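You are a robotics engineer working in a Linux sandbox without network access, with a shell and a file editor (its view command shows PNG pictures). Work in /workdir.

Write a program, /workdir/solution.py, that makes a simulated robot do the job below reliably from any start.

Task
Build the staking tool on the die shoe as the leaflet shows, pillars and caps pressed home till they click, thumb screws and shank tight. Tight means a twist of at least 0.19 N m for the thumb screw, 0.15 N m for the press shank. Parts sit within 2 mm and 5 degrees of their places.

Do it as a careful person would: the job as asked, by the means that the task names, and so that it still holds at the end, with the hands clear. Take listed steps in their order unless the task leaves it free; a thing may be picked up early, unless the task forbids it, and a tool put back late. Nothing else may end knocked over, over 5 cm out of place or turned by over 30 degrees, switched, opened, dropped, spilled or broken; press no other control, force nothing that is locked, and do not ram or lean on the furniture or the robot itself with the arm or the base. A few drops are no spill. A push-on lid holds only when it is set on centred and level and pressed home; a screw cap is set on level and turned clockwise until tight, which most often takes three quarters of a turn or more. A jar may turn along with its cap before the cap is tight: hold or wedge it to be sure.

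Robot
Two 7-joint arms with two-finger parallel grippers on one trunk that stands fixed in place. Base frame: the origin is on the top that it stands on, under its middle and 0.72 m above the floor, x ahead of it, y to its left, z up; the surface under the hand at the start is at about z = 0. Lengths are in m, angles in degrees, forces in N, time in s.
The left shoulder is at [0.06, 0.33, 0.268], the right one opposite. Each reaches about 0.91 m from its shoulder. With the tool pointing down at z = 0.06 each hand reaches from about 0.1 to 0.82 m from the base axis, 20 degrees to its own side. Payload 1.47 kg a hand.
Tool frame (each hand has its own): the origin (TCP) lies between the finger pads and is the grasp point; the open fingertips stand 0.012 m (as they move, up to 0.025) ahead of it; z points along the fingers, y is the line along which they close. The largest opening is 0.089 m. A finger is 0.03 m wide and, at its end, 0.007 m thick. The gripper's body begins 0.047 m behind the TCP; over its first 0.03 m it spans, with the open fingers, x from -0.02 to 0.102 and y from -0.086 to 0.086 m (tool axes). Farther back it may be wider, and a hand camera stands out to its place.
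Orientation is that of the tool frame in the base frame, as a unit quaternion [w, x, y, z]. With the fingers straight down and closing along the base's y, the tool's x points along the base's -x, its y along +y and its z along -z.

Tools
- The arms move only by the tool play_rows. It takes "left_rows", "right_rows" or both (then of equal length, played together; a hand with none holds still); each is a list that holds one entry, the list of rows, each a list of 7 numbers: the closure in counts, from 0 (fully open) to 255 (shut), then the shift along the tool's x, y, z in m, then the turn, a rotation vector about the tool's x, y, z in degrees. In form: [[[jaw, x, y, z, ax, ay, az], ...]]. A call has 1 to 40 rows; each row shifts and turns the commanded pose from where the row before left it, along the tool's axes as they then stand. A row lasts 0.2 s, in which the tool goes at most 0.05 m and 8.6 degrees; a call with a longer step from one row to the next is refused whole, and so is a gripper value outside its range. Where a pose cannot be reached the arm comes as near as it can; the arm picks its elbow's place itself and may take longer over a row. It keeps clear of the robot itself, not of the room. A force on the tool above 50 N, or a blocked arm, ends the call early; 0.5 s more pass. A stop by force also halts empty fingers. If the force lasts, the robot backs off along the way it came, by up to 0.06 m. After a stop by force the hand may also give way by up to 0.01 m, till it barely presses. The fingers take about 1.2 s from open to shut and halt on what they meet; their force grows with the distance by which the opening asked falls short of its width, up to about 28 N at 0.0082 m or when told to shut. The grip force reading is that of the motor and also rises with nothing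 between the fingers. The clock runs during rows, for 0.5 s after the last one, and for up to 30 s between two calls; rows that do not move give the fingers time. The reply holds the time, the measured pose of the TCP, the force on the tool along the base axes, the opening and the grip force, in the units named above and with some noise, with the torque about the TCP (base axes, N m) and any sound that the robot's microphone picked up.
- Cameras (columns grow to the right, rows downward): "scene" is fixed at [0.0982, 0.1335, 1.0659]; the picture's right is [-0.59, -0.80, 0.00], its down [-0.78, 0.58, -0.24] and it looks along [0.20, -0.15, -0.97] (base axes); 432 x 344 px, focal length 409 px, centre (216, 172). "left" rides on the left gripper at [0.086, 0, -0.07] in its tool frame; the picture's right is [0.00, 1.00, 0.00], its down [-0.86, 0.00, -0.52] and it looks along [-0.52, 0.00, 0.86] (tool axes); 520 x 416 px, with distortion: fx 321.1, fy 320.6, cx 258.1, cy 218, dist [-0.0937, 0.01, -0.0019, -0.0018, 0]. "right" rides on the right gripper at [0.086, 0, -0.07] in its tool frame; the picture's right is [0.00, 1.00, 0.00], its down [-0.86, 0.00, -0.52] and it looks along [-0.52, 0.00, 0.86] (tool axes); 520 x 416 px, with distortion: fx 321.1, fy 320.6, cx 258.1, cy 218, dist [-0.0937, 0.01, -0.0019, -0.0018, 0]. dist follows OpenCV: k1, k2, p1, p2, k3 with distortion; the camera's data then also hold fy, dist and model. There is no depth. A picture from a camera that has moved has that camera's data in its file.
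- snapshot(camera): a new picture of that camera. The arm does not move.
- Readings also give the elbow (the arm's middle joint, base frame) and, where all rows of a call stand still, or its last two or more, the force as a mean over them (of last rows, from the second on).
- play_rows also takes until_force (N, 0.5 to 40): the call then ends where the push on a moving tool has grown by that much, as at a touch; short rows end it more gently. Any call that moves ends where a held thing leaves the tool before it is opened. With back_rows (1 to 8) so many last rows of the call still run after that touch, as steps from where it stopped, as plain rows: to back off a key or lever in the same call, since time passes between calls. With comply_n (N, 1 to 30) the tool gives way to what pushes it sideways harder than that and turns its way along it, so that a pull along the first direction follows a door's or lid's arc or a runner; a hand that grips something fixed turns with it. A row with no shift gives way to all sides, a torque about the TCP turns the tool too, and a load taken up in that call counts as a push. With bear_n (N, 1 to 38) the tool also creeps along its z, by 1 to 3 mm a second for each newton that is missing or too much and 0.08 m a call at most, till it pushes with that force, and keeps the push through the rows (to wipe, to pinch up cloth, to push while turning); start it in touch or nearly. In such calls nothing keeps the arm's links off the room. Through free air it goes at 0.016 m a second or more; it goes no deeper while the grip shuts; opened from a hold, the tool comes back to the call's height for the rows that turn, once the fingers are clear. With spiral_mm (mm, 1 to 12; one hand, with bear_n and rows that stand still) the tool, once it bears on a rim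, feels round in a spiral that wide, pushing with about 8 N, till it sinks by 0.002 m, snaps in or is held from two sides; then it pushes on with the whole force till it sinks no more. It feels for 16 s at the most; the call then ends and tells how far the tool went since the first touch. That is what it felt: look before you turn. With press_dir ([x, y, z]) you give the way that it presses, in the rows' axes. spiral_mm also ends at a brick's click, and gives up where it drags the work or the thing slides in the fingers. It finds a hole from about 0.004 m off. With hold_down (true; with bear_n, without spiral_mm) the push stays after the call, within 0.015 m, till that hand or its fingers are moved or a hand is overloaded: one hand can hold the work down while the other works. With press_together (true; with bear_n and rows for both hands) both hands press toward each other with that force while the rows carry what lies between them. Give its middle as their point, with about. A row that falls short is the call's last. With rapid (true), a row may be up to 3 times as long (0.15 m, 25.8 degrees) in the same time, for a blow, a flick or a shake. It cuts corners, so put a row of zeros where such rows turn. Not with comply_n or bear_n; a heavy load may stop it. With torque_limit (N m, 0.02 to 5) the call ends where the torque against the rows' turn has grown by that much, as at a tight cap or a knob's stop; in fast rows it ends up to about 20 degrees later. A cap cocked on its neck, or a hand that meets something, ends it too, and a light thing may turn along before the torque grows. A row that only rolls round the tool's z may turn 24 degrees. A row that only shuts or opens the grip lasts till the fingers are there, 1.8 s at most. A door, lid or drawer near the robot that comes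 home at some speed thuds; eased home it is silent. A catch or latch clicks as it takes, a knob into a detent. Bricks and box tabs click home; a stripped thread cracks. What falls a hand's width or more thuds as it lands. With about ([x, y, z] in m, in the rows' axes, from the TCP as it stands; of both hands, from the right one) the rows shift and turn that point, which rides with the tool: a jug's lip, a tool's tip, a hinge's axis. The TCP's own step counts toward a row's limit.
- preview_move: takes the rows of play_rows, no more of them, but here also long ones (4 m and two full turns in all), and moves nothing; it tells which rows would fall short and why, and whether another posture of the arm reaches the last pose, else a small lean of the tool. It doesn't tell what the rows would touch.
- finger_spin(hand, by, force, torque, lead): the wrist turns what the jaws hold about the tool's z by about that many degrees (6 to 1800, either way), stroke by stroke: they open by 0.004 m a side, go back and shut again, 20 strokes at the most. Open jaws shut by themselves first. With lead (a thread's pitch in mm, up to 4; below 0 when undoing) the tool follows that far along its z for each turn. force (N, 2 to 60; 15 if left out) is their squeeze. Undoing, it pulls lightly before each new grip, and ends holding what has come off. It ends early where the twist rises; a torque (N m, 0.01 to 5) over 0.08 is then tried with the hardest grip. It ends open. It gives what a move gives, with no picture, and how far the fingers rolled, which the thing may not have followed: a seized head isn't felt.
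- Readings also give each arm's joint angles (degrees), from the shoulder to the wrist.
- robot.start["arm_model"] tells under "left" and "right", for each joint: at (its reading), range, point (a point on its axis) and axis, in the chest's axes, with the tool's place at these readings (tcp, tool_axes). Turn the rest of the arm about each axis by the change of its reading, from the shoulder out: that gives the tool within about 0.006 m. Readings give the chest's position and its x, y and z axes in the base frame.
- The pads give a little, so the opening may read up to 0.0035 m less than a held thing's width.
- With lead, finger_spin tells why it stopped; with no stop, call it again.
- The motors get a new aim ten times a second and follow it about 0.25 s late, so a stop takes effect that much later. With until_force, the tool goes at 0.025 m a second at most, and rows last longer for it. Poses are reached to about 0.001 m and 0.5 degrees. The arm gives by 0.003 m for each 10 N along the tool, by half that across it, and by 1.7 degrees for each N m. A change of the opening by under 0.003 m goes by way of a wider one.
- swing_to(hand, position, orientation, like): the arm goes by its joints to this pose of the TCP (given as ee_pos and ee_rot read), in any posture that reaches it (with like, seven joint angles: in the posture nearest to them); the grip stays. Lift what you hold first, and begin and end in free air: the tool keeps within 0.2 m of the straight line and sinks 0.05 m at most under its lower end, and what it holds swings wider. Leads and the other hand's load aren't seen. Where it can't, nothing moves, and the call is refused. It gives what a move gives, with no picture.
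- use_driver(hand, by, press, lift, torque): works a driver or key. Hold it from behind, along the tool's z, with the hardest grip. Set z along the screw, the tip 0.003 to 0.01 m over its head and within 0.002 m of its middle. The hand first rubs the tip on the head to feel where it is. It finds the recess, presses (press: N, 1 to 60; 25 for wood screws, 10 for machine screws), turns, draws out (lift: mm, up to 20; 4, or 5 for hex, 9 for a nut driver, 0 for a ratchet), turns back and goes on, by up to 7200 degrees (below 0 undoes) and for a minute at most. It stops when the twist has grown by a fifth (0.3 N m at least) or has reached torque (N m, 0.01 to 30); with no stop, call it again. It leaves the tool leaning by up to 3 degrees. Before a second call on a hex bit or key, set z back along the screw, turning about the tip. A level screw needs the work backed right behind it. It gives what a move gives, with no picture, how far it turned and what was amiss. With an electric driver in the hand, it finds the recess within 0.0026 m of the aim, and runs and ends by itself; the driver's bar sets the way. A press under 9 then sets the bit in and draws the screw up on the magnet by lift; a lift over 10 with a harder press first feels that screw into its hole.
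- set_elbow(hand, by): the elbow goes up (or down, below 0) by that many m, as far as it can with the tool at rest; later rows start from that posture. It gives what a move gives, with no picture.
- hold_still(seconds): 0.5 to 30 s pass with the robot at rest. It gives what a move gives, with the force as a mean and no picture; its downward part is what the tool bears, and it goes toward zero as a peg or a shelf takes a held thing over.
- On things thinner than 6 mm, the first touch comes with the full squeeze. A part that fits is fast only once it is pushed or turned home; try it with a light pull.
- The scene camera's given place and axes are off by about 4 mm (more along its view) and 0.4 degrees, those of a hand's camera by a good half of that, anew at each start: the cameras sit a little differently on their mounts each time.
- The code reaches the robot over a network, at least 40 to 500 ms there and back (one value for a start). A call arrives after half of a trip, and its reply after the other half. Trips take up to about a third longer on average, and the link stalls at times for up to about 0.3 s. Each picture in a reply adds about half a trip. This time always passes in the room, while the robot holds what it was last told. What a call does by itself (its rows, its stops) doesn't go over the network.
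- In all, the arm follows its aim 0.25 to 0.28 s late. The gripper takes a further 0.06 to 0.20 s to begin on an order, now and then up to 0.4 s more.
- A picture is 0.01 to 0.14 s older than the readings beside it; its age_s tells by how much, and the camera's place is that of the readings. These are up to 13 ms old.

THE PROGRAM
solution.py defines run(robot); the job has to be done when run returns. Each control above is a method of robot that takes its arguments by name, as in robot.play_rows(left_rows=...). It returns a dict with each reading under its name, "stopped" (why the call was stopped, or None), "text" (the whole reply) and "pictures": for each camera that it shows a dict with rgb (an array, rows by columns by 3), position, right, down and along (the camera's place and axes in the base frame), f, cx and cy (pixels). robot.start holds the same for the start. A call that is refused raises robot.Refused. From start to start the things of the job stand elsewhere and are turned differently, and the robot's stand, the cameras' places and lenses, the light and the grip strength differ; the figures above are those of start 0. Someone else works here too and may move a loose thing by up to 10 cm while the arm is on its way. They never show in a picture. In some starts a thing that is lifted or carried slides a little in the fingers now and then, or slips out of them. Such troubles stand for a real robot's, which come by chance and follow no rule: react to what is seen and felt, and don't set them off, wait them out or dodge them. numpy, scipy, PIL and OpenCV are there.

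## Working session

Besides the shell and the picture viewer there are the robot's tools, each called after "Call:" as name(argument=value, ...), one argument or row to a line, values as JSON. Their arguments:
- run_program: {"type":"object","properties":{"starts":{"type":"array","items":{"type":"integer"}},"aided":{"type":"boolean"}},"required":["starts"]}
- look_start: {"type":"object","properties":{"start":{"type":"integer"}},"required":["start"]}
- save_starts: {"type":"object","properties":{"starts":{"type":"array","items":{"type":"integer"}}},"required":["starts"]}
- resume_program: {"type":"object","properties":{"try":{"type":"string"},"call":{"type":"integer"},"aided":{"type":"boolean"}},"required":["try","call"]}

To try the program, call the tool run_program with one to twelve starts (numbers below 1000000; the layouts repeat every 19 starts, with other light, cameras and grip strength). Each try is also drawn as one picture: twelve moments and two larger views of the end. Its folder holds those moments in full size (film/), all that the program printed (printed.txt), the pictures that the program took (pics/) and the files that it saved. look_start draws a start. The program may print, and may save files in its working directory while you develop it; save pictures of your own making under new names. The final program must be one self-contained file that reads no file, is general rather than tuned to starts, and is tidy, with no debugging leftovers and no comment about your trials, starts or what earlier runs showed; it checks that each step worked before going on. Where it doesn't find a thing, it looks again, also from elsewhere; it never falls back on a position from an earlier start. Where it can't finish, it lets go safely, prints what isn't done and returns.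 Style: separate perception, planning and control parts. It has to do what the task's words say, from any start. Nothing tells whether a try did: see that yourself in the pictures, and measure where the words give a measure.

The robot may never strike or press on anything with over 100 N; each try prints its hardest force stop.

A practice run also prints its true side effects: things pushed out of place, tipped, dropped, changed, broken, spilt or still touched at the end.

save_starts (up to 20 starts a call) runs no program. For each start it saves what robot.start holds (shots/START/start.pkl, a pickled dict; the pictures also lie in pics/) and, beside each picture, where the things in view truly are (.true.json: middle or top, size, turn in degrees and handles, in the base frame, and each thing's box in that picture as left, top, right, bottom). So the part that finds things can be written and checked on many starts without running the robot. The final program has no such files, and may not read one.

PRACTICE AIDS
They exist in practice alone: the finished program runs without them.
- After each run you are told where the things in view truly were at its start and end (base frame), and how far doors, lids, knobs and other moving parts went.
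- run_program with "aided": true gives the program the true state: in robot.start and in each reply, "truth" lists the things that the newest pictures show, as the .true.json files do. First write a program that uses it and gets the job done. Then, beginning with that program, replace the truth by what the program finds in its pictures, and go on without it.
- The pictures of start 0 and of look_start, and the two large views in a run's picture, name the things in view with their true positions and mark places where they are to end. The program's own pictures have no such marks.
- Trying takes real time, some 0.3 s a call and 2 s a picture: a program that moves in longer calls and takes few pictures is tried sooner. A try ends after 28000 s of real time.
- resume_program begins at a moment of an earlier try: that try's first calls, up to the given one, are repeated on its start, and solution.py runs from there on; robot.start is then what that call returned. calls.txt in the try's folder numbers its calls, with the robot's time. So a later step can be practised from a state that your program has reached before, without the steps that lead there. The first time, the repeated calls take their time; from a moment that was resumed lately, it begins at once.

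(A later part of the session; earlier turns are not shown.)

```bash
cd /workdir; cat dev/src/25_scene.py dev/src/30_plan.py
```

```text
# ==================================================================================================
# Perception: what is on the table
# ==================================================================================================

TABLE = np.array([(0.02, -0.66), (0.68, 0.66)])
ROOM = np.array([(0.1, -1.1), (0.9, 1.1)])
HOLE_DEPTH = 16 * MM
CONVINCING = 0.3


class Clutter:
    """The cells above the table that are filled by things of no known shape."""

    LAYERS = np.arange(4, 64, 8) * MM

    def __init__(self):
        self.grid = Grid(TABLE, 4 * MM)
        self.full = np.zeros((len(self.LAYERS), *self.grid.size), bool)

    def update(self, views):
        mats = [AGREEMENT[MAT].take(view.codes[::2, ::2]) for view in views]
        bare = [np.float32(mat > 0.6) for mat in mats]
        strange = [cv2.erode(np.float32((mat < 0.3) & (view.expected == MAT)), None) for mat, view in zip(mats, views)]
        for full, height in zip(self.full, self.LAYERS):
            against, seen = self.grid.gather(views, bare, height)
            votes = self.grid.gather(views, strange, height)[0]
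            full[:] = np.where(seen >= 2, (votes > 1.5) & (against < 0.3 * votes), full & (against < 0.5))

    def cloud(self):
        stacks = np.logical_and.accumulate(self.full)
        return np.vstack([self.grid.points(np.argwhere(full), height) for full, height in zip(stacks, self.LAYERS)])


class Scene:
    """The fixtures, the loose parts, the parts built into the tool, and the clutter among them."""

    def __init__(self):
        self.fixtures, self.loose, self.built = [], [], []
        self.phantoms = []
        self.clutter = Clutter()
        self.rng = np.random.default_rng(0)

    def things(self):
        return self.fixtures + self.built + self.loose

    def all_of(self, *shapes):
        return [thing for thing in self.things() if thing.shape in shapes]

    def draw(self, views, without=()):
        for view in views:
            view.draw([thing for thing in self.things() if thing not in without])

    def find_fixtures(self, views):
        """Looks for the leaflets, the rack and the die shoe."""
        self.fixtures = []
        for shape, region in ((LEAFLET, ROOM), (LEAFLET, ROOM), (RACK, TABLE), (SHOE, TABLE)):
            self.draw(views)
            fits = search(shape, views, [(region, 0)], shape.rests, ON_SURFACE, 1, self.rng)
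            if fits and fits[0].quality > CONVINCING:
                self.fixtures.append(Thing(shape, fits[0].frame))

    def calibrate(self, views):
        """Settles the cameras' errors, together with the places of the flat things that they show."""
        marks = [thing for thing in self.things() if isinstance(thing.shape, Block) and thing.axis[2] > 0.99]
        self.draw(views, without=marks)
        calibrate(marks, views, self.rng)

    def take_stock(self, views, wanted, region):
        """Looks in the region for the wanted parts, a count for each shape, that aren't yet known."""
        self.draw(views)
        for shape, total in wanted.items():
            missing = total - len(self.all_of(shape))
            for fit in self._search(shape, views, region, missing) if missing > 0 else ():
                part = Thing(shape, fit.frame)
                others = self.built + self.loose + [thing for thing in self.phantoms if thing.shape is shape]
                if len(self.all_of(shape)) < total and not any(part.overlaps(other) for other in others):
                    self.loose.append(part)
                    for view in views:
                        view.add(part)

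    def review(self, views):
        """Forgets the loose parts that these views show to be gone."""
        self.draw(views, without=self.loose)
        for part in list(self.loose):
            support, cover = evidence(part.shape, part.frame[None], views)
            if cover > 0.8 and support < 0 and refine(part.shape, part.frame, views, ON_SURFACE).quality < 0.1:
                self.loose.remove(part)

    def update_clutter(self, views):
        self.draw(views)
        self.clutter.update(views)

    def relocate(self, part, views):
        """Finds a loose part anew in close views. Returns how far it has moved, or None if it is gone."""
        self.loose.remove(part)
        self.review(views)
        self.draw(views)
        fits = self._search(part.shape, views, around(part.position, 0.13), 1)
        askew = self.settle(Thing(part.shape, fits[0].frame if fits else part.frame), views, ANY_WAY, 4 * MM)
        if askew.quality > CONVINCING and askew.merit > (1.3 * fits[0].merit if fits else 0.4):
            fits = [askew]
        if not fits:
            self.phantoms.append(part)
            return None
        moved = np.linalg.norm(origin(fits[0].frame) - part.position)
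        part.frame = fits[0].frame
        self.loose = [other for other in self.loose if not other.overlaps(part)] + [part]
        return moved

    def _search(self, shape, views, region, count):
        """Convincing fits on the table and on what stands in the region, with a bias for usual poses."""
        surfaces = [(region, 0)]
        for base in self.fixtures + self.built:
            low, high = base.bounds()
            part = np.array([np.maximum(low[:2], region[0]), np.minimum(high[:2], region[1])])
            if type(base.shape) is Block and (part[1] - part[0] > 0.02).all():
                surfaces += [(part, high[2])] + [(part, high[2] - HOLE_DEPTH)] * (base in self.fixtures)
        fits = search(shape, views, surfaces, shape.rests, ON_SURFACE, count, self.rng)
        return sorted((fit for fit in fits if fit.quality > CONVINCING and fit.merit > 0.25),
                      key=lambda fit: -fit.merit * (0.85 if fit.frame[2, 2] < -0.9 else 1))

    def settle(self, thing, views, freedom, reach):
        """The best fit of a thing near where it is thought to be. It stays there unless that fits worse."""
        self.draw(views, without=[thing])
        start = climb(thing.shape, np.array([thing.frame] * 2), views, freedom, reach, self.rng)
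        fits = [refine(thing.shape, frame, views, freedom, reach / 2) for frame in (thing.frame, *start)]
        return max(fits, key=lambda fit: fit.merit + 0.08 * (fit is fits[0]))


def slip_freedom(part, tool, opening):
    """The ways in which a held part may have moved: it sags between the pads and swivels in them."""
    closing = tool[:3, 1]
    sag = unit(Z - closing * closing[2])
    pinch = transform(tool, (tip_reach(opening) - 6 * MM) * Z[None])[0]
    swivel = np.r_[np.cross(closing, part.position - pinch) / part.shape.radius, closing]
    slight = [np.r_[np.cross(closing, sag), 0, 0, 0], np.r_[closing, 0, 0, 0]]
    return np.column_stack([np.r_[sag, 0, 0, 0], 0.5 * swivel, *np.multiply(slight, 0.15), np.zeros((6, 2))])



# ==================================================================================================
# Planning: grips
# ==================================================================================================

PAD_HALF_WIDTH, PAD_LENGTH = 14 * MM, 36 * MM
PAD_FRICTION = 12.0
ALL_AROUND = np.arange(0, 360, 15)

# Where a part is to go: its frame, the turns about the vertical that are as good, the height of the
# surface around it, from how far above it may be let go, and whether it has to be held along its axis.
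Berth = namedtuple("Berth", "frame yaws deck leeway axial")

# A way to hold a part: the tool in the part's frame, the part's width there, which of its twin frames
# it takes in the berth, and how far above that the fingers are clear of the deck.
Grip = namedtuple("Grip", "cost tool width twin drop")


def shortage(value, enough):
    """A cost that is 0 while the value is enough, and 1 where it is down to nothing."""
    return np.maximum(1 - value / enough, 0) ** 2


def pinch_frames(part):
    """The part's frame, spun in each way that leaves it alike and its y axis about level. Most level first."""
    if isinstance(part.shape, Block):
        frames = part.frame @ part.shape.twins[:2]
    else:
        level = np.degrees(np.arctan2(part.frame[2, 1], part.frame[2, 0]))
        frames = part.frame @ turn(Z, ALL_AROUND + (level if abs(part.axis[2]) < 0.9999 else 0))
    return frames[np.abs(frames[:, 2, 1]) < 0.55]


def grips_at_lean(shape, lying, berth, lean):
    """Grips with the tool turned this far from the part's axis, for the part lying in the given frame."""
    turned = turn(Y, lean) @ DOWN
    twin = min(shape.twins, key=lambda twin: (berth.frame @ twin @ turned)[2, 2].round(3))
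    stands = np.array([lying, berth.frame @ twin])
    leans = np.degrees(np.arccos(np.clip(-(stands @ turned)[:, 2, 2], -1, 1)))
    if leans.max() > 95 or (berth.axial and leans[1] > 1):
        return []
    axes = turned[np.ix_([0, 2], [0, 2])]
    flank, halves = shape.flank[:, :2] @ axes, shape.flank[:, 2]
    offsets = [0] if berth.axial else np.arange(-30, 31, 2) * MM
    depths = np.arange(max(flank[:, 1].min(), -45 * MM), min(flank[:, 1].max(), 20 * MM) + 8 * MM, 0.7 * MM)
    tips = np.array(list(itertools.product(offsets, depths)))
    corners = np.array([[tips[:, 0] + side * 15 * MM, 0 * tips[:, 0], tips[:, 1]] for side in (-1, 1)]).swapaxes(1, 2)
    floors = lying[2, 3] - shape.depth_below(lying), berth.deck
    spare = [transform(stand @ turned, corners)[..., 2].min(axis=0) - floor for stand, floor in zip(stands, floors)]
    drops = np.maximum(2.5 * MM - spare[1], 0)
    keep = (spare[0] > 0.4 * MM) & (drops <= berth.leeway + MM)
    tips, spare, drops = tips[keep], spare[0][keep], np.minimum(drops[keep], berth.leeway)

    behind = tips[:, 1:] - flank[:, 1]
    inside = np.minimum(PAD_HALF_WIDTH - np.abs(flank[:, 0] - tips[:, :1]), np.minimum(behind, PAD_LENGTH - behind))
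    widest = ((inside > -2 * MM) * halves).max(axis=1, initial=0)
    touch = (inside > 0) & (halves > widest[:, None] - 0.6 * MM)
    shares = touch / np.maximum(touch.sum(axis=1, keepdims=True), 1)
    centres, bite = shares @ flank, (inside * touch).max(axis=1, initial=0)
    extent = np.sqrt(12 * np.maximum(shares @ (flank ** 2).sum(axis=1) - (centres ** 2).sum(axis=1), 1e-12))
    levels = (stands @ turned)[:, 2, [2, 0]] * [1, -1]
    lever = np.abs((shape.balance @ axes - centres) @ levels.T).max(axis=1)
    strain = shape.weight * lever / (PAD_FRICTION * extent / 4)
    costs = (((leans / 50) ** 2).sum() + 0.7 * (leans[1] > 1) + 4 * shortage(extent, 14 * MM) + 3 * shortage(bite, 10 * MM) + 4 * strain ** 2
             + 0.5 * ((centres[:, 0] - tips[:, 0]) / PAD_HALF_WIDTH) ** 2 + 0.4 * shortage(spare, 4 * MM)
             + drops / 0.02 + 0.4 * (drops > 0) + (tips[:, 1] - flank[:, 1].min()) / 0.1)
    costs[(extent < 4 * MM) | (bite < 1.5 * MM) | (strain > 0.8)] = np.inf
    order = np.argsort(costs)[:np.isfinite(costs).sum()]
    order = order[np.unique(np.round(tips[order] / (8 * MM, 5 * MM)), axis=0, return_index=True)[1]]
    return [Grip(costs[k], turned @ shift([tips[k, 0], 0, tips[k, 1] - tip_reach(2 * widest[k])]), 2 * widest[k],
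                 twin, drops[k]) for k in order]


def grips(shape, lying, berth):
    """The grips that suit both where a part lies and its berth, best first."""
    found = [grip for lean in range(-180, 180, 15) for grip in grips_at_lean(shape, lying, berth, lean)]
    if abs(lying[2, 2]) < 0.99:
        found += [grip._replace(tool=grip.tool @ turn(Z, 180)) for grip in found]
    return (grip for grip in sorted(found, key=lambda grip: grip.cost)
            if gaps(grip.tool[None], hand_boxes(grip.width)[3:], shape.cloud)[0] > 5 * MM)


# ==================================================================================================
# Planning: poses and paths
# ==================================================================================================

FAR = 0.03
BOX_MARGINS = np.array([0, 1, 2, 5, 5, 5, 6, 6])[:, None, None] * np.array([[-MM], [MM]])
FINGER_GAPS = {7 * MM: 0, 4 * MM: 0.5, 2 * MM: 1.5}
HAND_HEIGHT, LOAD_HEIGHT, BLIND_HEIGHT = 0.11, 0.075, 0.32

Reach = namedtuple("Reach", "cost side frame posture opening")
Transfer = namedtuple("Transfer", "cost pick place grip drop")


def gaps(frames, boxes, points):
    """For each frame, how far the points stay from the boxes and their mirror images, up to FAR."""
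    extremes = transform(frames, hand_corners(boxes).reshape(-1, 3)).reshape(-1, 3)
    points = points[((points > extremes.min(axis=0) - FAR) & (points < extremes.max(axis=0) + FAR)).all(axis=1)]
    x, y, z = np.moveaxis(np.float32((points - origin(frames)[:, None]) @ frames[:, :3, :3]), 2, 0).copy()
    y = np.abs(y)
    least = np.full(len(frames), FAR)
    for (x0, y0, z0), (x1, y1, z1) in np.float32(boxes):
        beyond = functools.reduce(np.maximum, (x0 - x, x - x1, y0 - y, y - y1, z0 - z, z - z1))
        least = np.minimum(least, beyond.min(axis=1, initial=FAR))
    return least


def lowest(frames, boxes):
    return transform(frames, hand_corners(boxes).reshape(-1, 3))[..., 2].min(axis=-1)


class Surroundings:
    """What there is to keep clear of: firm things, loose parts, clutter, the table and the wall."""

    def __init__(self, scene, trunk, without=None):
        def cloud(things):
            return np.vstack([np.zeros((0, 3))] + [thing.cloud() for thing in things if thing is not without])

        self.firm = np.vstack([trunk, cloud(scene.fixtures + scene.built)])
        self.loose, self.clutter = cloud(scene.loose), scene.clutter.cloud()
        if without is not None:
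            self.clutter = self.clutter[cKDTree(without.cloud()).query(self.clutter)[0] > 6 * MM]
        self.tree = cKDTree(np.vstack([self.firm, self.loose]))
        self.wall = max([leaflet.bounds()[1, 0] for leaflet in scene.all_of(LEAFLET)], default=np.inf)

    def hand_costs(self, frames, boxes, enough):
        """The cost of having the hand at each frame, which is nil where it has enough room."""
        corners = transform(frames, hand_corners(boxes).reshape(-1, 3))
        costs = np.full(len(frames), np.inf)
        inside = np.flatnonzero((corners[..., 2] > 0.2 * MM).all(axis=1) & (corners[..., 0] < self.wall).all(axis=1))
        if len(inside):
            firm, loose, clutter = (gaps(frames[inside], boxes, points) for points in (self.firm, self.loose, self.clutter))
            costs[inside] = (2 * shortage(firm, enough) + 3 * shortage(loose, enough) + 2 * shortage(clutter, enough)
                             + np.where(firm < 0.3 * MM, np.inf, 0) + 4 * (loose < 0))
        return costs


class Planner:
    """Chooses arms, poses and paths."""

    def __init__(self, chains, scene):
        self.chains, self.scene = chains, scene
        self.trunk = np.vstack([solid.cloud(7 * MM) for solid in trunk_solids(chain.shoulder for chain in chains.values())])
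        self.parks = {side: self._park(side) for side in chains}
        self.parked_arms = {side: cKDTree(np.vstack([link.cloud(0.02) for link in chains[other].links(self.parks[other].posture)]))
                            for side, other in itertools.permutations(chains)}
        self.failed = []

    def _park(self, side):
        chain = self.chains[side]
        outward = np.sign(chain.shoulder[1])
        frame = shift(chain.shoulder + [0.16, 0.37 * outward, 0.08]) @ turn(Z, 150 * outward) @ DOWN
        return Reach(0, side, frame, chain.solve(frame[None], chain.upright(frame[None]))[0][0], FULL_OPENING)

    def _arm_costs(self, side, postures, surroundings):
        """The cost of each posture for coming near a joint's limit, the robot itself or the room."""
        chain = self.chains[side]
        slack = np.degrees(np.minimum(postures - chain.limits[:, 0], chain.limits[:, 1] - postures))
        spine = chain.spine(postures)[:, 1:]
        points = spine[:, :-1] + np.linspace(0, 1, 7)[:, None, None, None] * np.diff(spine, axis=1)
        distances = [tree.query(points, distance_upper_bound=0.12)[0] for tree in (surroundings.tree, self.parked_arms[side])]
        room = np.min(distances + [points[..., 2], surroundings.wall - points[..., 0]], axis=(0, 1)) - chain.LINK_RADII[1:]
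        aside = np.linalg.norm((spine[:, 1:] - chain.shoulder)[..., :2], axis=2).min(axis=1)
        room = np.minimum(room.min(axis=1), aside - 0.13)
        costs = (2 * shortage(slack, 25).sum(axis=1) + shortage(np.abs(postures[:, 5]), 0.35) + 3 * shortage(room, 0.05)
                 + 0.05 * (postures[:, [2, 4, 6]] ** 2).sum(axis=1) + 0.3 * np.maximum(postures[:, 1], 0) ** 2)
        return np.where((slack.min(axis=1) < 3) | (room < 3 * MM), np.inf, costs)

    def _best_reach(self, side, frames, costs, openings, surroundings, start=None):
        """The cheapest of these frames for an arm, with its way from a start posture counted, if any."""
        keep = np.argsort(costs)[:min(np.isfinite(costs).sum(), 48)]
        if not len(keep):
            return Reach(np.inf, side, None, None, None)
        frames, chain = frames[keep], self.chains[side]
        postures, solved = chain.solve(frames, chain.upright(frames))
        costs = np.where(solved, costs[keep] + self._arm_costs(side, postures, surroundings), np.inf)
        if start is not None:
            costs += 0.15 * np.abs(postures - start).max(axis=1)
        for failed in self.failed:
            if failed.side == side:
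                costs += 3 * (np.abs(frames - failed.frame)[:, :3] < [0.3, 0.3, 0.3, 0.02]).all(axis=(1, 2))
        best = costs.argmin()
        return Reach(costs[best], side, frames[best], postures[best], openings[keep[best]])

    @staticmethod
    def _finger_costs(frames, width, surroundings):
        """The cost of standing at each frame with the fingers open about this width, and that opening."""
        costs, openings = np.full(len(frames), np.inf), np.zeros(len(frames))
        for gap, penalty in FINGER_GAPS.items():
            if costs.min() > penalty + 0.3:
                boxes = hand_boxes(width + 2 * gap) + BOX_MARGINS
                boxes[0, 0, 1], boxes[0, 1, 2] = width / 2, tip_reach(width)
                trial = penalty + surroundings.hand_costs(frames, boxes, 6 * MM)
                costs, openings = np.minimum(trial, costs), np.where(trial < costs, width + 2 * gap, openings)
        return costs, openings

    def _places(self, berth, grip, shape, surroundings):
        """The tool's frames for letting go in the berth, their costs and openings, and their heights above it."""
        drops = np.unique(np.minimum(grip.drop + np.array([0, 5, 10]) * MM, berth.leeway))
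        yaws, drops = np.array(list(itertools.product(berth.yaws, drops))).T
        frames = shift(origin(berth.frame) + np.outer(drops, Z)) @ turn(Z, yaws) @ pose(berth.frame[:3, :3]) @ grip.twin @ grip.tool
        costs, openings = self._finger_costs(frames, shape.size[1], surroundings)
        return frames, costs + (drops - grip.drop) / 0.01, openings

    def transfer(self, part, berth, active):
        """The best way to take a part to a berth, or None. The arm that is active is slightly preferred."""
        surroundings, pinches = Surroundings(self.scene, self.trunk, without=part), pinch_frames(part)
        best = Transfer(np.inf, None, None, None, None)
        for grip in itertools.islice(grips(part.shape, pinches[0], berth), 200) if len(pinches) else ():
            if grip.cost + 0.8 > best.cost:
                break
            picks = pinches @ grip.tool
            costs, openings = self._finger_costs(picks, part.shape.size[1], surroundings)
            costs += 4 * picks[:, 2, 1] ** 2
            if grip.cost + costs.min() + 0.3 > best.cost or np.isinf(costs.min()):
                continue
            places = self._places(berth, grip, part.shape, surroundings)
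            for side in self.chains:
                pick = self._best_reach(side, picks, costs, openings, surroundings)
                if grip.cost + pick.cost + places[1].min() < best.cost:
                    place = self._best_reach(side, *places, surroundings, start=pick.posture)
                    cost = grip.cost + pick.cost + place.cost + 0.2 * (side != active)
                    if cost < best.cost:
                        drop = (place.frame @ inverse(grip.tool))[2, 3] - berth.frame[2, 3]
                        best = Transfer(cost, pick, place, grip, drop)
        return best if best.pick else None

    def free_berths(self, shape, rest, near):
        """Berths on the open mat for a shape at this rest, the roomiest and nearest first."""
        surroundings, grid = Surroundings(self.scene, self.trunk), Grid([(0.24, -0.5), (0.48, 0.5)], 0.02)
        spots = grid.points(np.argwhere(np.ones(grid.size)), 0)
        obstacles = np.vstack([surroundings.firm, surroundings.loose, surroundings.clutter])
        room = cKDTree(obstacles[:, :2]).query(spots[:, :2])[0]
        costs = 6 * shortage(room, 0.08 + shape.size[0] / 2) + np.linalg.norm(spots[:, :2] - near[:2], axis=1)
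        for _ in range(3):
            spot = spots[costs.argmin()]
            costs[np.linalg.norm(spots - spot, axis=1) < 0.1] = np.inf
            yield Berth(shift(spot + shape.depth_below(rest) * Z) @ rest, ALL_AROUND, 0, 0, False)

    def put_down(self, load, side, near):
        """A reach for letting go of the load on the open mat, upright if the grip allows, or None."""
        surroundings = Surroundings(self.scene, self.trunk)
        for rest in [np.eye(4)] + load.shape.side_rests():
            for berth, twin in itertools.product(self.free_berths(load.shape, rest, near), load.shape.twins):
                grip = Grip(0, inverse(load.frame), None, twin, 0)
                reach = self._best_reach(side, *self._places(berth, grip, load.shape, surroundings), surroundings)
                if np.isfinite(reach.cost):
                    return reach
        return None

    def above(self, thing, reach, opening, postures):
        """A reach straight down onto a thing, with the fingertips this far below its top."""
        surroundings = Surroundings(self.scene, self.trunk, without=thing)
        height = thing.bounds()[1, 2] - reach + tip_reach(opening)
        frames = shift([*thing.position[:2], height]) @ turn(Z, ALL_AROUND) @ DOWN
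        costs = surroundings.hand_costs(frames, hand_boxes(opening) + BOX_MARGINS, 6 * MM)
        return self._either_arm(frames, costs, opening, surroundings, postures)

    def _either_arm(self, frames, costs, opening, surroundings, postures):
        reaches = [self._best_reach(side, frames, costs, np.full(len(frames), opening), surroundings, posture)
                   for side, posture in postures.items()]
        best = min(reaches, key=lambda reach: reach.cost)
        return best if np.isfinite(best.cost) else None

    def view(self, point, distance, tilt, postures, seen_from=()):
        """A reach from which a camera looks at a point, about this far from the vertical, or None.

        postures holds the arms that may be used. Directions from which it was seen already are avoided.
        """
        surroundings = Surroundings(self.scene, self.trunk)
        yaws, leans, distances = np.array(list(itertools.product(
            ALL_AROUND[::2], (-15, 0, 15, 31, 46), (distance, distance + 0.07)))).T
        cameras = shift(point) @ turn(Z, yaws) @ turn(Y, -leans) @ DOWN @ pose(CAMERA_IN_TOOL[:3, :3]) @ shift(np.outer(-distances, Z))
        frames, sights = cameras @ inverse(CAMERA_IN_TOOL), -cameras[:, :3, 2]
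        boxes = hand_boxes(FULL_OPENING) + BOX_MARGINS
        rays = point + np.multiply.outer(np.arange(0.04, distance, 0.008), sights)
        hidden = (surroundings.tree.query(rays, distance_upper_bound=0.012)[0] < 0.012).any(axis=0)
        costs = (((np.degrees(np.arccos(sights[:, 2].clip(-1, 1))) - tilt) / 20) ** 2 + 12 * (distances - distance) + 3 * hidden
                 + sum(3 * shortage(np.linalg.norm(sights - unit(eye - point), axis=1), 0.9) for eye in seen_from))
        costs[lowest(frames, boxes) < HAND_HEIGHT - 0.01] = np.inf
        costs += surroundings.hand_costs(frames, boxes, 0.02)
        return self._either_arm(frames, costs, FULL_OPENING, surroundings, postures)

    def route(self, start, goal, load=None):
        """Reaches through which to swing from above one pose to above another, or None.

        load is the thing in the hand, placed in the tool's frame.
        """
        surroundings, chain = Surroundings(self.scene, self.trunk), self.chains[start.side]
        boxes = hand_boxes(goal.opening) + BOX_MARGINS
        floor = BLIND_HEIGHT if not self.scene.fixtures else LOAD_HEIGHT if load else HAND_HEIGHT
        if load:
            boxes = np.concatenate([boxes, [load.bounds()]])
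        hops = np.ceil((np.abs(goal.posture - start.posture) / np.radians([50] * 6 + [130])).max())
        best, least = None, np.inf
        for rise, tuck in sorted(itertools.product(np.arange(0, 0.26, 0.025), (0, 0.08, 0.16)), key=sum):
            if 8 * (rise + tuck) >= least:
                break
            keys = np.linspace(start.posture, goal.posture, 1 + int(max(hops, 3 if tuck else 1)))
            frames = chain.forward(keys)[0]
            frames[0], frames[-1] = start.frame, goal.frame
            frames[1:-1, :2, 3] -= tuck * unit(frames[1:-1, :2, 3] - chain.shoulder[:2])
            frames[:, 2, 3] += np.maximum(floor + rise - lowest(frames, boxes), 0)
            keys, solved = chain.solve(frames, keys)
            path = np.concatenate([np.linspace(a, b, 2 + int(np.abs(b - a).max() / 0.05)) for a, b in zip(keys, keys[1:])])
            tools = chain.forward(path)[0]
            if not solved.all() or lowest(tools, boxes).min() < floor - 0.015:
                continue
            cost = (8 * (rise + tuck) + 4 * surroundings.hand_costs(tools, boxes, 0.018).max()
                    + 0.3 * self._arm_costs(start.side, path, surroundings).max())
            if cost < least:
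                best, least = [goal._replace(frame=frame, posture=key) for frame, key in zip(frames, keys)], cost
        return best
```

```bash
cd /workdir; cat dev/src/40_control.py; cat dev/hook.py; cat tmp/e1.py
```

```text
# ==================================================================================================
# Control
# ==================================================================================================

class Mishap(Exception):
    """Something went wrong from which the job may recover."""


class Dropped(Mishap):
    """The part has left the hand."""


class Link:
    """Passes calls to the robot, and keeps its latest readings and what it has heard."""

    def __init__(self, robot):
        self.robot, self.readings, self.sounds = robot, dict(robot.start), []

    def call(self, control, **arguments):
        try:
            reply = getattr(self.robot, control)(**arguments)
        except self.robot.Refused as refusal:
            raise Mishap(f"the robot refused: {refusal}") from refusal
        self.readings.update(reply)
        self.sounds += (reply.get("heard") or "").replace(",", " ").split()
        return reply


class Arm:
    """One arm with its gripper and camera. It keeps track of the pose that it was last told to take."""

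    def __init__(self, link, side):
        self.link, self.side = link, side
        self.chain = Chain(link.readings, side)
        self.camera = Camera(link.readings["pictures"][side])
        self._aim, self._jaw = self._measured(), 0

    def _reading(self, name):
        return self.link.readings[f"{self.side}_{name}"]

    def _measured(self):
        w, x, y, z = self._reading("ee_rot")
        return pose(Rotation.from_quat([x, y, z, w]).as_matrix(), self._reading("ee_pos"))

    @property
    def frame(self):
        return shift(self.camera.bias) @ self._measured()

    @property
    def aim(self):
        return shift(self.camera.bias) @ self._aim

    @property
    def posture(self):
        return np.radians(self._reading("joint angles"))

    @property
    def opening(self):
        return self._reading("opening")

    @property
    def holding(self):
        return self._jaw == 255 and self.opening > 2 * MM

    def solids(self):
        corners = transform(self.frame, hand_corners(hand_boxes(self.opening)))
        return self.chain.links(self.posture) + [Solid(box) for box in corners]

    def _check(self, reply):
        """Raises if a move was cut short, upon which the arm aims at where it is."""
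        if reply["stopped"]:
            self._aim = self._measured()
            raise (Dropped if "left the tool" in reply["stopped"] else Mishap)(reply["stopped"])

    def _play(self, rows, **options):
        return self.link.call("play_rows", **{f"{self.side}_rows": [rows]}, **options)

    def _rows(self, goal, step):
        """The frames along the straight way to a goal, and the rows that lead from one to the next."""
        twist = twist_between(self._aim, shift(-self.camera.bias) @ goal)
        count = int(1 + max(np.linalg.norm(twist[:3]) / step, np.degrees(np.linalg.norm(twist[3:])) / 6))
        frames = nudge(self._aim, np.linspace(0 * twist, twist, count + 1))
        steps = [twist_between(np.eye(4), inverse(a) @ b) for a, b in zip(frames, frames[1:])]
        return frames, [[self._jaw, *change[:3].tolist(), *np.degrees(change[3:]).tolist()] for change in steps]

    def can_move(self, goal):
        reply = self.link.call("preview_move", **{f"{self.side}_rows": [self._rows(goal, 0.02)[1]]})
        return "fall short" not in reply["text"]

    def move(self, goal, step=0.025, until_force=None):
        """Goes straight to a pose. Returns whether a touch of the given force ended the move early."""
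        frames, rows = self._rows(goal, step)
        way = unit(origin(frames[-1]) - origin(frames[0]))
        for first in range(0, len(rows), 40):
            reply = self._play(rows[first:first + 40], **{"until_force": until_force} if until_force else {})
            if "as much as was asked" in (reply["stopped"] or ""):
                nearest = frames[np.linalg.norm(origin(frames) - origin(self._measured()), axis=1).argmin()]
                self._aim = shift(way * (way @ (origin(self._measured()) - origin(nearest)))) @ nearest
                return True
            self._check(reply)
        self._aim = frames[-1]
        return False

    def rise(self, height):
        self.move(shift(height * Z) @ self.aim)

    def push(self, goal, force, step):
        """Goes on toward a pose while each touch still gives way. Returns whether it ends in touch."""
        while True:
            before = origin(self.aim)
            touched = self.move(goal, step, force)
            if not touched or np.linalg.norm(origin(self.aim) - before) < 0.8 * MM:
                return touched

    def swing(self, reach):
        goal = shift(-self.camera.bias) @ reach.frame
        x, y, z, w = Rotation.from_matrix(goal[:3, :3]).as_quat().tolist()
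        self._check(self.link.call("swing_to", hand=self.side, position=origin(goal).tolist(), orientation=[w, x, y, z],
                                   like=np.degrees(reach.posture).tolist()))
        self._aim = goal

    def set_opening(self, opening):
        """Moves the fingers; at 0 they squeeze what is between them."""
        jaw = int(np.clip(round(255 * (1 - opening / FULL_OPENING)), 0, 255))
        if jaw != self._jaw:
            self._jaw = jaw
            self._check(self._play([[jaw, 0, 0, 0, 0, 0, 0]]))

    def spin(self, degrees, lead, torque):
        """Turns a threaded part between the fingers, which end open. Returns whether it met the torque."""
        reply = self.link.call("finger_spin", hand=self.side, by=degrees, force=25, torque=torque,
                               lead=float(np.sign(degrees) * lead / MM))
        self._aim, self._jaw = self._measured(), int(255 * (1 - self.opening / FULL_OPENING))
        return "twist" in (reply["stopped"] or "")
# ---- development tracing -------------------------------------------------------------------------
import sys, pickle, time, traceback, os, resource
np.set_printoptions(precision=1, suppress=True, linewidth=200)
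_J = {}


class Rec:
    def __init__(s, robot):
        s._r = robot; s.start = robot.start; s.Refused = robot.Refused; s.n = 0; s.t = 0; s.truth = []
        s._f = open('log.pkl', 'wb'); s._dump('start', {}, robot.start)

    def _dump(s, n, k, rep):
        pickle.dump((n, k, rep), s._f); s._f.flush()

    def __getattr__(s, n):
        f = getattr(s._r, n)

        def g(**k):
            rep = f(**k); s.n += 1; s.t = rep.get('time_s', s.t); out = dict(rep)
            if n == 'snapshot':
                s.truth = rep.get('truth', []); j = _J['job']; sc = j.scene
                out['state'] = dict(things=[(t.shape.name, t.frame.copy(), kind) for kind in ('fixtures', 'built', 'loose') for t in getattr(sc, kind)],
                                    cams={a.side: (a.camera.mount.copy(), a.camera.bias.copy()) for a in j.cell.arms.values()},
                                    load=j.load and (j.load.shape.name, j.load.frame.copy()))
            if rep.get('heard'): say('      heard', rep['heard'])
            if any('out of reach' in key for key in rep): say('      OUT OF REACH', n)
            if n == 'finger_spin': say('      spin', k['by'], rep['stopped'], rep.get('fingers rolled'), 'z %.1f' % (rep[k['hand'] + '_ee_pos'][2] * 1000), 'w', rep[k['hand'] + '_opening'])
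            s._dump(n, k, out); return rep
        return g


def say(*a):
    r = _J['rec']; print('[%d %.0fs c%.0f]' % (r.n, r.t, time.process_time()), *a)


def _vs(shape, frame):
    ts = [t for t in _J['rec'].truth if t['name'] == shape.name]
    if not ts: return ''
    t = min(ts, key=lambda t: np.linalg.norm(np.array(t['centre']) - origin(frame)))
    return 'est-true %s tilt %.0f/%s' % ((origin(frame) - t['centre']) * 1000, angle_between(frame[:3, 2], Z), t['tilt'])


def _wrap(cls, name, show):
    f = getattr(cls, name)

    def g(*a, **k):
        r = f(*a, **k)
        try: text = show(r, *a, **k)
        except Exception as e: text = 'show failed %r' % e
        if text: say('   ', name, text)
        return r
    setattr(cls, name, g)


def _reach(r): return '%s c%.1f lean%.0f op%.0f q%s' % (r.side[0], r.cost, angle_between(r.frame[:3, 2], -Z), r.opening * 1000, np.degrees(r.posture).round().astype(int))
def _th(t): return '%s%s t%.0f' % (t.shape.name.split()[-1], (t.position[:3] * 1000).round().astype(int), angle_between(t.axis, Z))
_wrap(Scene, 'find_fixtures', lambda r, s, v: ' '.join(_th(t) + ' y%.1f' % np.degrees(np.arctan2(t.frame[1, 0], t.frame[0, 0])) for t in s.fixtures))
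_wrap(Scene, 'calibrate', lambda r, s, v: ' '.join(_th(t) for t in s.fixtures) + str([np.r_[twist_between(np.eye(4), a.camera.mount), a.camera.bias] * np.repeat([1000, 57.3, 1000], 3) for a in _J['job'].cell.arms.values()]))
_wrap(Scene, 'take_stock', lambda r, s, v, w, reg: '%d views: ' % len(v) + ' '.join(_th(t) for t in s.loose if t.shape in w))
_wrap(Scene, 'relocate', lambda r, s, p, v: '%s moved %s %s' % (_th(p), r and round(r * 1000, 1), _vs(p.shape, p.frame)))
_wrap(Scene, 'settle', lambda r, s, t, v, f, reach: '%s m%.2f q%.2f d%s r%.1f %s' % (t.shape.name.split()[-1], r.merit, r.quality, (origin(r.frame) - t.position) * 1000, angle_between(r.frame[:3, 2], t.axis), _vs(t.shape, r.frame)))
_wrap(Planner, 'transfer', lambda r, s, p, b, a: r and 'cost %.1f grip c%.1f tip%s drop%.1f | %s | %s' % (r.cost, r.grip.cost, transform(r.grip.tool, tip_reach(r.grip.width) * Z[None])[0][[0, 2]] * 1000, r.drop * 1000, _reach(r.pick), _reach(r.place)) or 'NONE')
_wrap(Job, 'pick', lambda r, s, p, plan: 'opening %.1f of %.1f' % (s.cell.arm.opening * 1000, plan.grip.width * 1000))
_wrap(Arm, 'push', lambda r, s, goal, *a: 'touched %s short by %.1f F%s' % (r, (s.aim[2, 3] - goal[2, 3]) * 1000, np.array(s._reading('force'))))
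_wrap(Job, 'insert', lambda r, *a: 'height %.1f' % (r * 1000))
_wrap(Job, 'press', lambda r, s, p, f: 'force %s height %.1f' % (f, r * 1000))


def run(robot):
    real = sys.stdout
    sys.stdout = open('out.txt', 'w', buffering=1)
    _J['rec'] = Rec(robot); job = _J['job'] = Job(_J['rec'])
    try:
        globals().get('experiment', lambda job: job.run())(job)
    except Exception:
        traceback.print_exc(file=sys.stdout); traceback.print_exc(limit=-2, file=real)
    say('end; rss MB', resource.getrusage(resource.RUSAGE_SELF).ru_maxrss // 1024)
    sys.stdout = real
    print('left', len(job.tasks), 'troubles', open('out.txt').read().count('Trouble'))
def experiment(job):
    job.explore()
    # finger corner geometry: touch the mat with the tool leaned
    cell=job.cell
    b=next(job.planner.free_berths(DOWEL,np.eye(4),np.array([0.35,-0.3,0])))
    spot=origin(b.frame)*[1,1,0]
    for lean,op in ((0,0.01),(15,0.01),(30,0.01),(45,0.01),(60,0.01),(-15,0.01),(0,0.04),(0,0.0)):
        fr=shift(spot+0.03*Z)@turn(Z,ALL_AROUND)@turn(Y,-lean)@DOWN@shift(-tip_reach(op)*Z)
        su=Surroundings(job.scene,job.planner.trunk)
        r=job.planner._either_arm(fr,su.hand_costs(fr,hand_boxes(op)+BOX_MARGINS,0.02),op,su,cell.postures())
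        if r is None: continue
        cell.travel(r); arm=cell.arm; arm.move(r.frame)
        t=arm.move(shift(-0.045*Z)@r.frame,1.5*MM,until_force=3)
        say('lean',lean,op,arm.opening,t,'model lowest',lowest(arm.frame,hand_boxes(op)[:1])*1000,'all',lowest(arm.frame,hand_boxes(op))*1000,arm._reading('force'))
        arm.rise(0.03)
```

```bash
cd /workdir; cat dev/src/50_job.py
```

```text
# ==================================================================================================
# The job
# ==================================================================================================

@dataclass(frozen=True)
class Step:
    """A part's place in the tool, in millimetres along the shoe and above the table.

    foot is where its lower end comes to rest and entry where that first meets its hole or pin. deck is
    the surface around it, and leeway how far above its place it may be let go. A threaded part is
    then screwed down by travel.
    """
    shape: Shape
    offset: float
    foot: float
    entry: float
    deck: float
    leeway: float = 0
    clicks: bool = False
    lead: float = 0
    travel: float = 0


def both(shape, offset, **place):
    return [Step(shape, side * offset, **place) for side in (-1, 1)]


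LOWER_STEPS = [*both(DOWEL, 23, foot=4, entry=20, deck=20, leeway=8),
               Step(ANVIL, 0, foot=20, entry=34, deck=20, leeway=3),
               *both(POST, 47, foot=4, entry=20, deck=20, leeway=8),
               *both(PILLAR, 72, foot=4, entry=20, deck=20, leeway=6, clicks=True),
               *both(SPRING, 72, foot=20, entry=96, deck=20, leeway=40),
               Step(PLATE, 0, foot=68, entry=96, deck=62),
               *both(PUNCH, 7, foot=45, entry=80, deck=80, leeway=20),
               Step(BACKING, 0, foot=80, entry=89, deck=80)]
SCREW_STEPS = both(SCREW, 33, foot=79.4, entry=96, deck=96, leeway=6, lead=1, travel=4.4)
SHANK_STEP = Step(SHANK, 0, foot=96.3, entry=96.3, deck=96, lead=1.5, travel=7.3)
CAP_STEPS = both(CAP, 72, foot=87, entry=96, deck=80, leeway=2, clicks=True)

PARTS = {BACKING: 1, PLATE: 1, SPRING: 2, ANVIL: 1, SCREW: 2, POST: 2, CAP: 2, PILLAR: 2, SHANK: 1, PUNCH: 2, DOWEL: 2}
PECKS = np.vstack([np.zeros(3), ring(1.3 * MM, 0, 6), ring(2.6 * MM, 0, 10)])
TIGHTENING_TORQUE = 0.3
CLICK_FORCE = 32
AWKWARD = 9


class Unfinished(Exception):
    """The job cannot go on."""


class Workcell:
    """The two arms over the table, of which one works while the other is parked."""

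    def __init__(self, robot):
        self.link, self.scene = Link(robot), Scene()
        self.arms = {side: Arm(self.link, side) for side in ("left", "right")}
        self.planner = Planner({side: arm.chain for side, arm in self.arms.items()}, self.scene)
        self.trunk = trunk_solids(arm.chain.shoulder for arm in self.arms.values())
        self.arm = self.arms["left"]

    def postures(self, *sides):
        return {side: self.arms[side].posture for side in sides or self.arms}

    def park(self, arm):
        park = self.planner.parks[arm.side]
        if np.linalg.norm(origin(arm.frame) - origin(park.frame)) > 0.08:
            self._cross(arm, park, None)

    def travel(self, reach, load=None):
        """Brings an arm to the clear air over a pose, and makes it the working one."""
        self.arm = self.arms[reach.side]
        for arm in self.arms.values():
            if arm is not self.arm:
                self.park(arm)
        self._cross(self.arm, reach, load)

    def _cross(self, arm, reach, load):
        route = self.planner.route(Reach(0, arm.side, arm.aim, arm.posture, arm.opening), reach, load)
        try:
            if not route:
                raise Mishap("there is no clear way")
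            if route[0].frame[2, 3] > arm.aim[2, 3] + 2 * MM:
                arm.move(route[0].frame)
            if not load:
                arm.set_opening(reach.opening)
            for stop in route[1:]:
                arm.swing(stop)
            if route[-1].frame[2, 3] > reach.frame[2, 3] + 2 * MM and not arm.can_move(reach.frame):
                raise Mishap("the pose is out of reach")
        except Dropped:
            raise
        except Mishap:
            self.planner.failed.append(reach)
            raise

    def snapshot(self):
        picture = self.link.call("snapshot", camera=self.arm.side)["pictures"][self.arm.side]
        return View(picture, self.arm.camera, self.trunk + [solid for arm in self.arms.values() for solid in arm.solids()])

    def look(self, point, distance, tilt, count=1, sides=()):
        """Up to count views of a point, from different directions."""
        views = []
        for _ in range(count + 2):
            reach = self.planner.view(point, distance, tilt, self.postures(*sides), [origin(view.frame) for view in views])
            if reach is None:
                break
            try:
                self.travel(reach)
            except Mishap as mishap:
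                print(f"No view from there: {mishap}")
                continue
            views.append(self.snapshot())
            if len(views) == count:
                break
        return views

    def scan(self, xs, ys, distance, tilt=0, jitter=0):
        """Views of a grid of points on the table, each by the arm on its side."""
        views = []
        for number, y in enumerate(sorted(ys, reverse=self.arm.side == "left")):
            for x in xs[::(-1) ** number]:
                point = np.array([x, y, 0]) + jitter * self.scene.rng.uniform(-1, 1, 3) * [1, 1, 0]
                for leaflet in self.scene.all_of(LEAFLET):
                    low, high = leaflet.bounds()
                    if low[1] < point[1] < high[1]:
                        point[0] = min(point[0], low[0] - 0.05)
                views += self.look(point, distance, tilt, sides=["left" if y > 0 else "right"])
        return views


class Job:
    """Finds the parts and builds them into the tool, step by step."""

    def __init__(self, robot):
        self.cell = Workcell(robot)
        self.scene, self.planner = self.cell.scene, self.cell.planner
        self.fitted = {}
        self.load = None
        self.tasks = ([(self.fit, step) for step in LOWER_STEPS + SCREW_STEPS]
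                      + [(self.fasten, step) for step in SCREW_STEPS[::-1]]
                      + [(self.fit, SHANK_STEP), (self.fasten, SHANK_STEP)]
                      + [(self.fit, step) for step in CAP_STEPS])

    def run(self):
        try:
            self.explore()
            while self.tasks:
                task, step = self.tasks[0]
                task(step)
                print(f"Done: {task.__name__} the {step.shape.name}")
                self.tasks.pop(0)
        except Unfinished as reason:
            print(f"Stopped: {reason}. Not done: "
                  + ", ".join(f"{task.__name__} the {step.shape.name}" for task, step in self.tasks))
        self.withdraw()

    # ---------------------------------------------------------------------------------------------- finding

    def explore(self):
        """Finds the fixtures from high up, calibrates the cameras on them and takes stock of the parts."""
        for jitter in (0, 0.06, 0.1):
            self.scene.fixtures = []
            self.scene.find_fixtures(self.cell.scan([0.42], (0.68, 0.36, 0.08, -0.08, -0.42), 0.52, jitter=jitter))
            if self.scene.all_of(SHOE) and self.scene.all_of(LEAFLET):
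                break
        else:
            raise Unfinished("the die shoe and the leaflet aren't both in sight")
        views = []
        for side in sorted(self.cell.arms, key=lambda side: side != self.cell.arm.side):
            outward = 1 if side == "left" else -1
            views += self.cell.scan((0.17, 0.36, 0.55), outward * np.array([0.11, 0.33, 0.55]), 0.33)
            views += self.cell.look(self.scene.all_of(SHOE)[0].position, 0.23, 30, count=3, sides=[side])
        self.scene.take_stock(views, {BACKING: 1, PLATE: 1}, TABLE)
        self.scene.calibrate(views)
        self.scene.take_stock(views, PARTS, TABLE)
        self.scene.update_clutter(views)

    def search(self, shape, near=None):
        """Looks for the missing parts of a shape about a point, or else all over the table."""
        if near is None:
            views = self.cell.scan((0.15, 0.35, 0.55), np.linspace(-0.55, 0.55, 6), 0.3, tilt=15, jitter=0.05)
        else:
            views = self.cell.look(near * [1, 1, 0], 0.3, 25, count=3)
        self.scene.review(views)
        self.scene.take_stock(views, {shape: PARTS[shape]}, TABLE if near is None else around(near, 0.25))
        self.scene.update_clutter(views)

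    def locate(self, shape):
        """A loose part of this shape, just seen from close by."""
        shoe, surveys = self.scene.all_of(SHOE)[0], 0
        for _ in range(12):
            known = [part for part in self.scene.loose if part.shape is shape]
            if not known:
                if surveys == 3:
                    break
                if surveys:
                    self.scene.phantoms.clear()
                self.search(shape)
                surveys += 1
                continue
            part = min(known, key=lambda part: np.linalg.norm(part.position - shoe.position))
            views = self.cell.look(part.position, 0.22, 25, count=2)
            moved = self.scene.relocate(part, views)
            if moved is None:
                self.search(shape, part.position)
                continue
            self.scene.update_clutter(views)
            if moved < 0.04:
                return part
        raise Unfinished(f"no {shape.name} is to be found")

    # ---------------------------------------------------------------------------------------------- handling

    def pick(self, part, plan):
        """Takes a part up, and notes how it sits in the hand."""
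        self.cell.travel(plan.pick)
        arm = self.cell.arm
        part.frame = plan.pick.frame @ inverse(plan.grip.tool)
        if arm.move(plan.pick.frame, 5 * MM, until_force=5) and arm.aim[2, 3] > plan.pick.frame[2, 3] + 2 * MM:
            self.planner.failed.append(plan.pick)
            raise Mishap("the hand met something on its way down")
        fit = self.scene.settle(part, [self.cell.snapshot()], ON_SURFACE, 2 * MM)
        if fit.quality < 0.15 or np.linalg.norm(origin(fit.frame) - part.position) > 3.5 * MM:
            raise Mishap("it is no longer between the fingers")
        held = inverse(plan.grip.tool)
        held[[0, 2], 3] = (inverse(arm.frame) @ fit.frame)[[0, 2], 3]
        arm.set_opening(0)
        if not plan.grip.width - 4 * MM < arm.opening < plan.grip.width + 2 * MM:
            arm.set_opening(plan.pick.opening)
            self.planner.failed.append(plan.pick)
            raise Mishap("the fingers didn't close on it as expected")
        self.scene.loose.remove(part)
        self.load = Thing(part.shape, held)

    def carry(self, place, goal, height):
        """Brings the load this high over a goal frame. Returns the tool's frame that puts it there."""
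        self.cell.travel(place, self.load)
        arm = self.cell.arm
        if arm.move(shift(height * Z) @ goal @ inverse(self.load.frame), 5 * MM, until_force=6):
            raise Mishap("it met something on its way down")
        if not arm.holding:
            raise Dropped("the hand is empty")
        part = Thing(self.load.shape, arm.frame @ self.load.frame)
        fit = self.scene.settle(part, [self.cell.snapshot()], slip_freedom(part, arm.frame, arm.opening), 3 * MM)
        self.load.frame = inverse(arm.frame) @ fit.frame
        return goal @ inverse(self.load.frame)

    def let_go(self, opening):
        """Opens the fingers and draws them up clear of the part."""
        arm, top = self.cell.arm, Thing(self.load.shape, self.cell.arm.aim @ self.load.frame).bounds()[1, 2]
        arm.set_opening(opening)
        self.load = None
        arm.rise(top + 0.03 - lowest(arm.aim, hand_boxes(opening)[:1]))

    def set_down(self, place, goal):
        """Puts the load down on the mat."""
        shape = self.load.shape
        tool = self.carry(place, goal, 10 * MM)
        self.cell.arm.move(shift(-4 * MM * Z) @ tool, 1 * MM, until_force=3)
        self.let_go(place.opening)
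        self.scene.loose.append(Thing(shape, goal))

    def restage(self, part):
        """Moves a part to the open mat, upright if the hand can turn it that far, else on its side."""
        for rest in [np.eye(4)] + part.shape.side_rests():
            for berth in itertools.islice(self.planner.free_berths(part.shape, rest, part.position), 2):
                plan = self.planner.transfer(part, berth, self.cell.arm.side)
                if plan:
                    return plan
        return None

    def insert(self, step, home, drop):
        """Feels the load into its place, down to the height for letting go. Returns how high it is then."""
        arm, entry = self.cell.arm, (step.entry - step.foot) * MM
        for peck in PECKS:
            arm.move(shift(peck + (entry + 3 * MM) * Z) @ home)
            arm.push(shift(peck + (drop if drop > MM else -2.5 * MM) * Z) @ home, 6, 2 * MM)
            height = arm.aim[2, 3] - home[2, 3]
            if height < max(entry - 4 * MM, 2.5 * MM):
                return height
            arm.rise(3 * MM)
        raise Mishap("it doesn't go in")

    def press(self, part, force):
        """Presses on a part with the fingertips. Returns how far above its place its top is then."""
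        opening = PILLAR.size[0] + 5 * MM if part.shape is SPRING else 0
        reach = self.planner.above(part, 0, opening, self.cell.postures(self.cell.arm.side))
        if reach is None:
            raise Mishap("it is out of reach")
        self.cell.travel(reach)
        arm = self.cell.arm
        if arm.move(shift(-4 * MM * Z) @ reach.frame, 3 * MM, until_force=4):
            arm.move(shift(-(3 + force / 3) * MM * Z) @ reach.frame, 1 * MM, until_force=force)
        height = arm.frame[2, 3] - reach.frame[2, 3]
        arm.rise(0.03)
        return height

    def recover(self, mishap, shape):
        """Gets the hand free and clear after a mishap, and finds a part that it has lost."""
        print(f"Trouble with the {shape.name}: {mishap}")
        arm, load = self.cell.arm, self.load
        spot = origin(arm.frame)
        for _ in range(3):
            try:
                if self.load and arm.holding:
                    self.put_away()
                elif self.load:
                    self.load = None
                    self.search(shape, spot)
                return
            except Mishap as again:
                print(f"Trouble with the {shape.name}: {again}")
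                spot = origin(arm.frame)
        if self.load:
            self.let_go(arm.opening + 10 * MM)

    def put_away(self):
        """Puts the load down on the open mat, as upright as the present grip allows."""
        found = self.planner.put_down(self.load, self.cell.arm.side, origin(self.cell.arm.frame))
        if found is None:
            raise Mishap("there is no room to put it down")
        self.set_down(found, found.frame @ self.load.frame)

    def withdraw(self):
        for arm in self.cell.arms.values():
            try:
                self.cell.park(arm)
            except Mishap as mishap:
                print(f"The {arm.side} arm stays where it is: {mishap}")

    # ---------------------------------------------------------------------------------------------- the steps

    def berth(self, step):
        host = self.scene.all_of(BACKING if step.lead else SHOE)[0]
        frame = host.frame @ shift(step.offset * MM * X)
        frame[2, 3] = step.foot * MM + step.shape.size[2] / 2
        return Berth(frame, ALL_AROUND if isinstance(step.shape, Turned) else (0, 180), step.deck * MM,
                     step.leeway * MM, axial=step is SHANK_STEP)

    def fit(self, step):
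        """Brings a part to its place and makes sure that it sits there."""
        for _ in range(10):
            try:
                part, berth = self.locate(step.shape), self.berth(step)
                plan = self.planner.transfer(part, berth, self.cell.arm.side)
                if plan is None:
                    plan = self.restage(part)
                    if plan is None:
                        raise Mishap("there is no way to grip it")
                    self.pick(part, plan)
                    self.set_down(plan.place, plan.place.frame @ inverse(plan.grip.tool))
                    continue
                self.pick(part, plan)
                self.mount(step, plan)
                return
            except Mishap as mishap:
                self.recover(mishap, step.shape)
        raise Unfinished(f"the {step.shape.name} doesn't get to its place")

    def mount(self, step, plan):
        """Puts the load in its place, presses it home if need be, and checks it."""
        sounds, arm = self.cell.link.sounds, self.cell.arm
        sounds.clear()
        seat = shift(-plan.drop * Z) @ plan.place.frame @ inverse(plan.grip.tool)
        home = self.carry(plan.place, seat, (step.entry - step.foot + 10) * MM)
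        height = self.insert(step, home, plan.drop)
        if step.lead and abs(self.load.axis[2]) > 0.998:
            arm.spin(180, step.lead * MM, TIGHTENING_TORQUE)
        self.let_go(plan.place.opening)
        part = Thing(step.shape, seat)
        self.scene.built.append(part)
        try:
            seen = self.scene.settle(part, [self.cell.snapshot()], UP_AND_DOWN, 2 * MM)
            sure = abs(height) < 1.5 * MM and seen.quality > CONVINCING and abs(seen.frame[2, 3] - seat[2, 3]) < 1.5 * MM
            if step.clicks and "snap" not in sounds or not sure:
                if abs(self.press(part, CLICK_FORCE if step.clicks else 12)) > 1.7 * MM:
                    raise Mishap("it doesn't sit in its place")
            if step.shape is BACKING:
                self.measure_backing(part)
        except Mishap:
            self.scene.built.remove(part)
            self.scene.loose.append(part)
            raise
        self.fitted[step] = part

    def measure_backing(self, backing):
        """Notes where the backing plate lies, which nothing holds in place until the screws are in."""
        views = self.cell.look(backing.position, 0.15, 25, count=2, sides=[self.cell.arm.side])
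        backing.frame = self.scene.settle(backing, views, ON_SURFACE, 2 * MM).frame

    def fasten(self, step):
        """Screws a threaded part down until it is tight."""
        for _ in range(4):
            try:
                if self.tighten(step):
                    return
                self.scene.built.remove(self.fitted[step])
                self.scene.loose.append(self.fitted.pop(step))
                self.fit(step)
            except Mishap as mishap:
                self.recover(mishap, step.shape)
        raise Unfinished(f"the {step.shape.name} doesn't get tight")

    def tighten(self, step):
        """Turns a part by its head. Returns whether it ends tight and all the way down."""
        part, opening = self.fitted[step], step.shape.size[0] + 12 * MM
        reach = self.planner.above(part, 11 * MM, opening, self.cell.postures(self.cell.arm.side))
        if reach is None:
            raise Mishap("it is out of reach")
        self.cell.travel(reach)
        arm = self.cell.arm
        if arm.move(reach.frame, 4 * MM, until_force=5):
            raise Mishap("the hand met something on its way down")
        tight = False
        for _ in range(4):
            before = arm.frame[2, 3]
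            tight = arm.spin(1800, step.lead * MM, TIGHTENING_TORQUE)
            if tight or before - arm.frame[2, 3] < 0.7 * step.lead * MM:
                break
        arm.set_opening(opening)
        arm.rise(0.04)
        if not tight:
            return False
        part.frame[2, 3] = (step.foot - step.travel) * MM + step.shape.size[2] / 2
        return abs(self.press(part, 5)) < 1.7 * MM


def run(robot):
    Job(robot).run()
```

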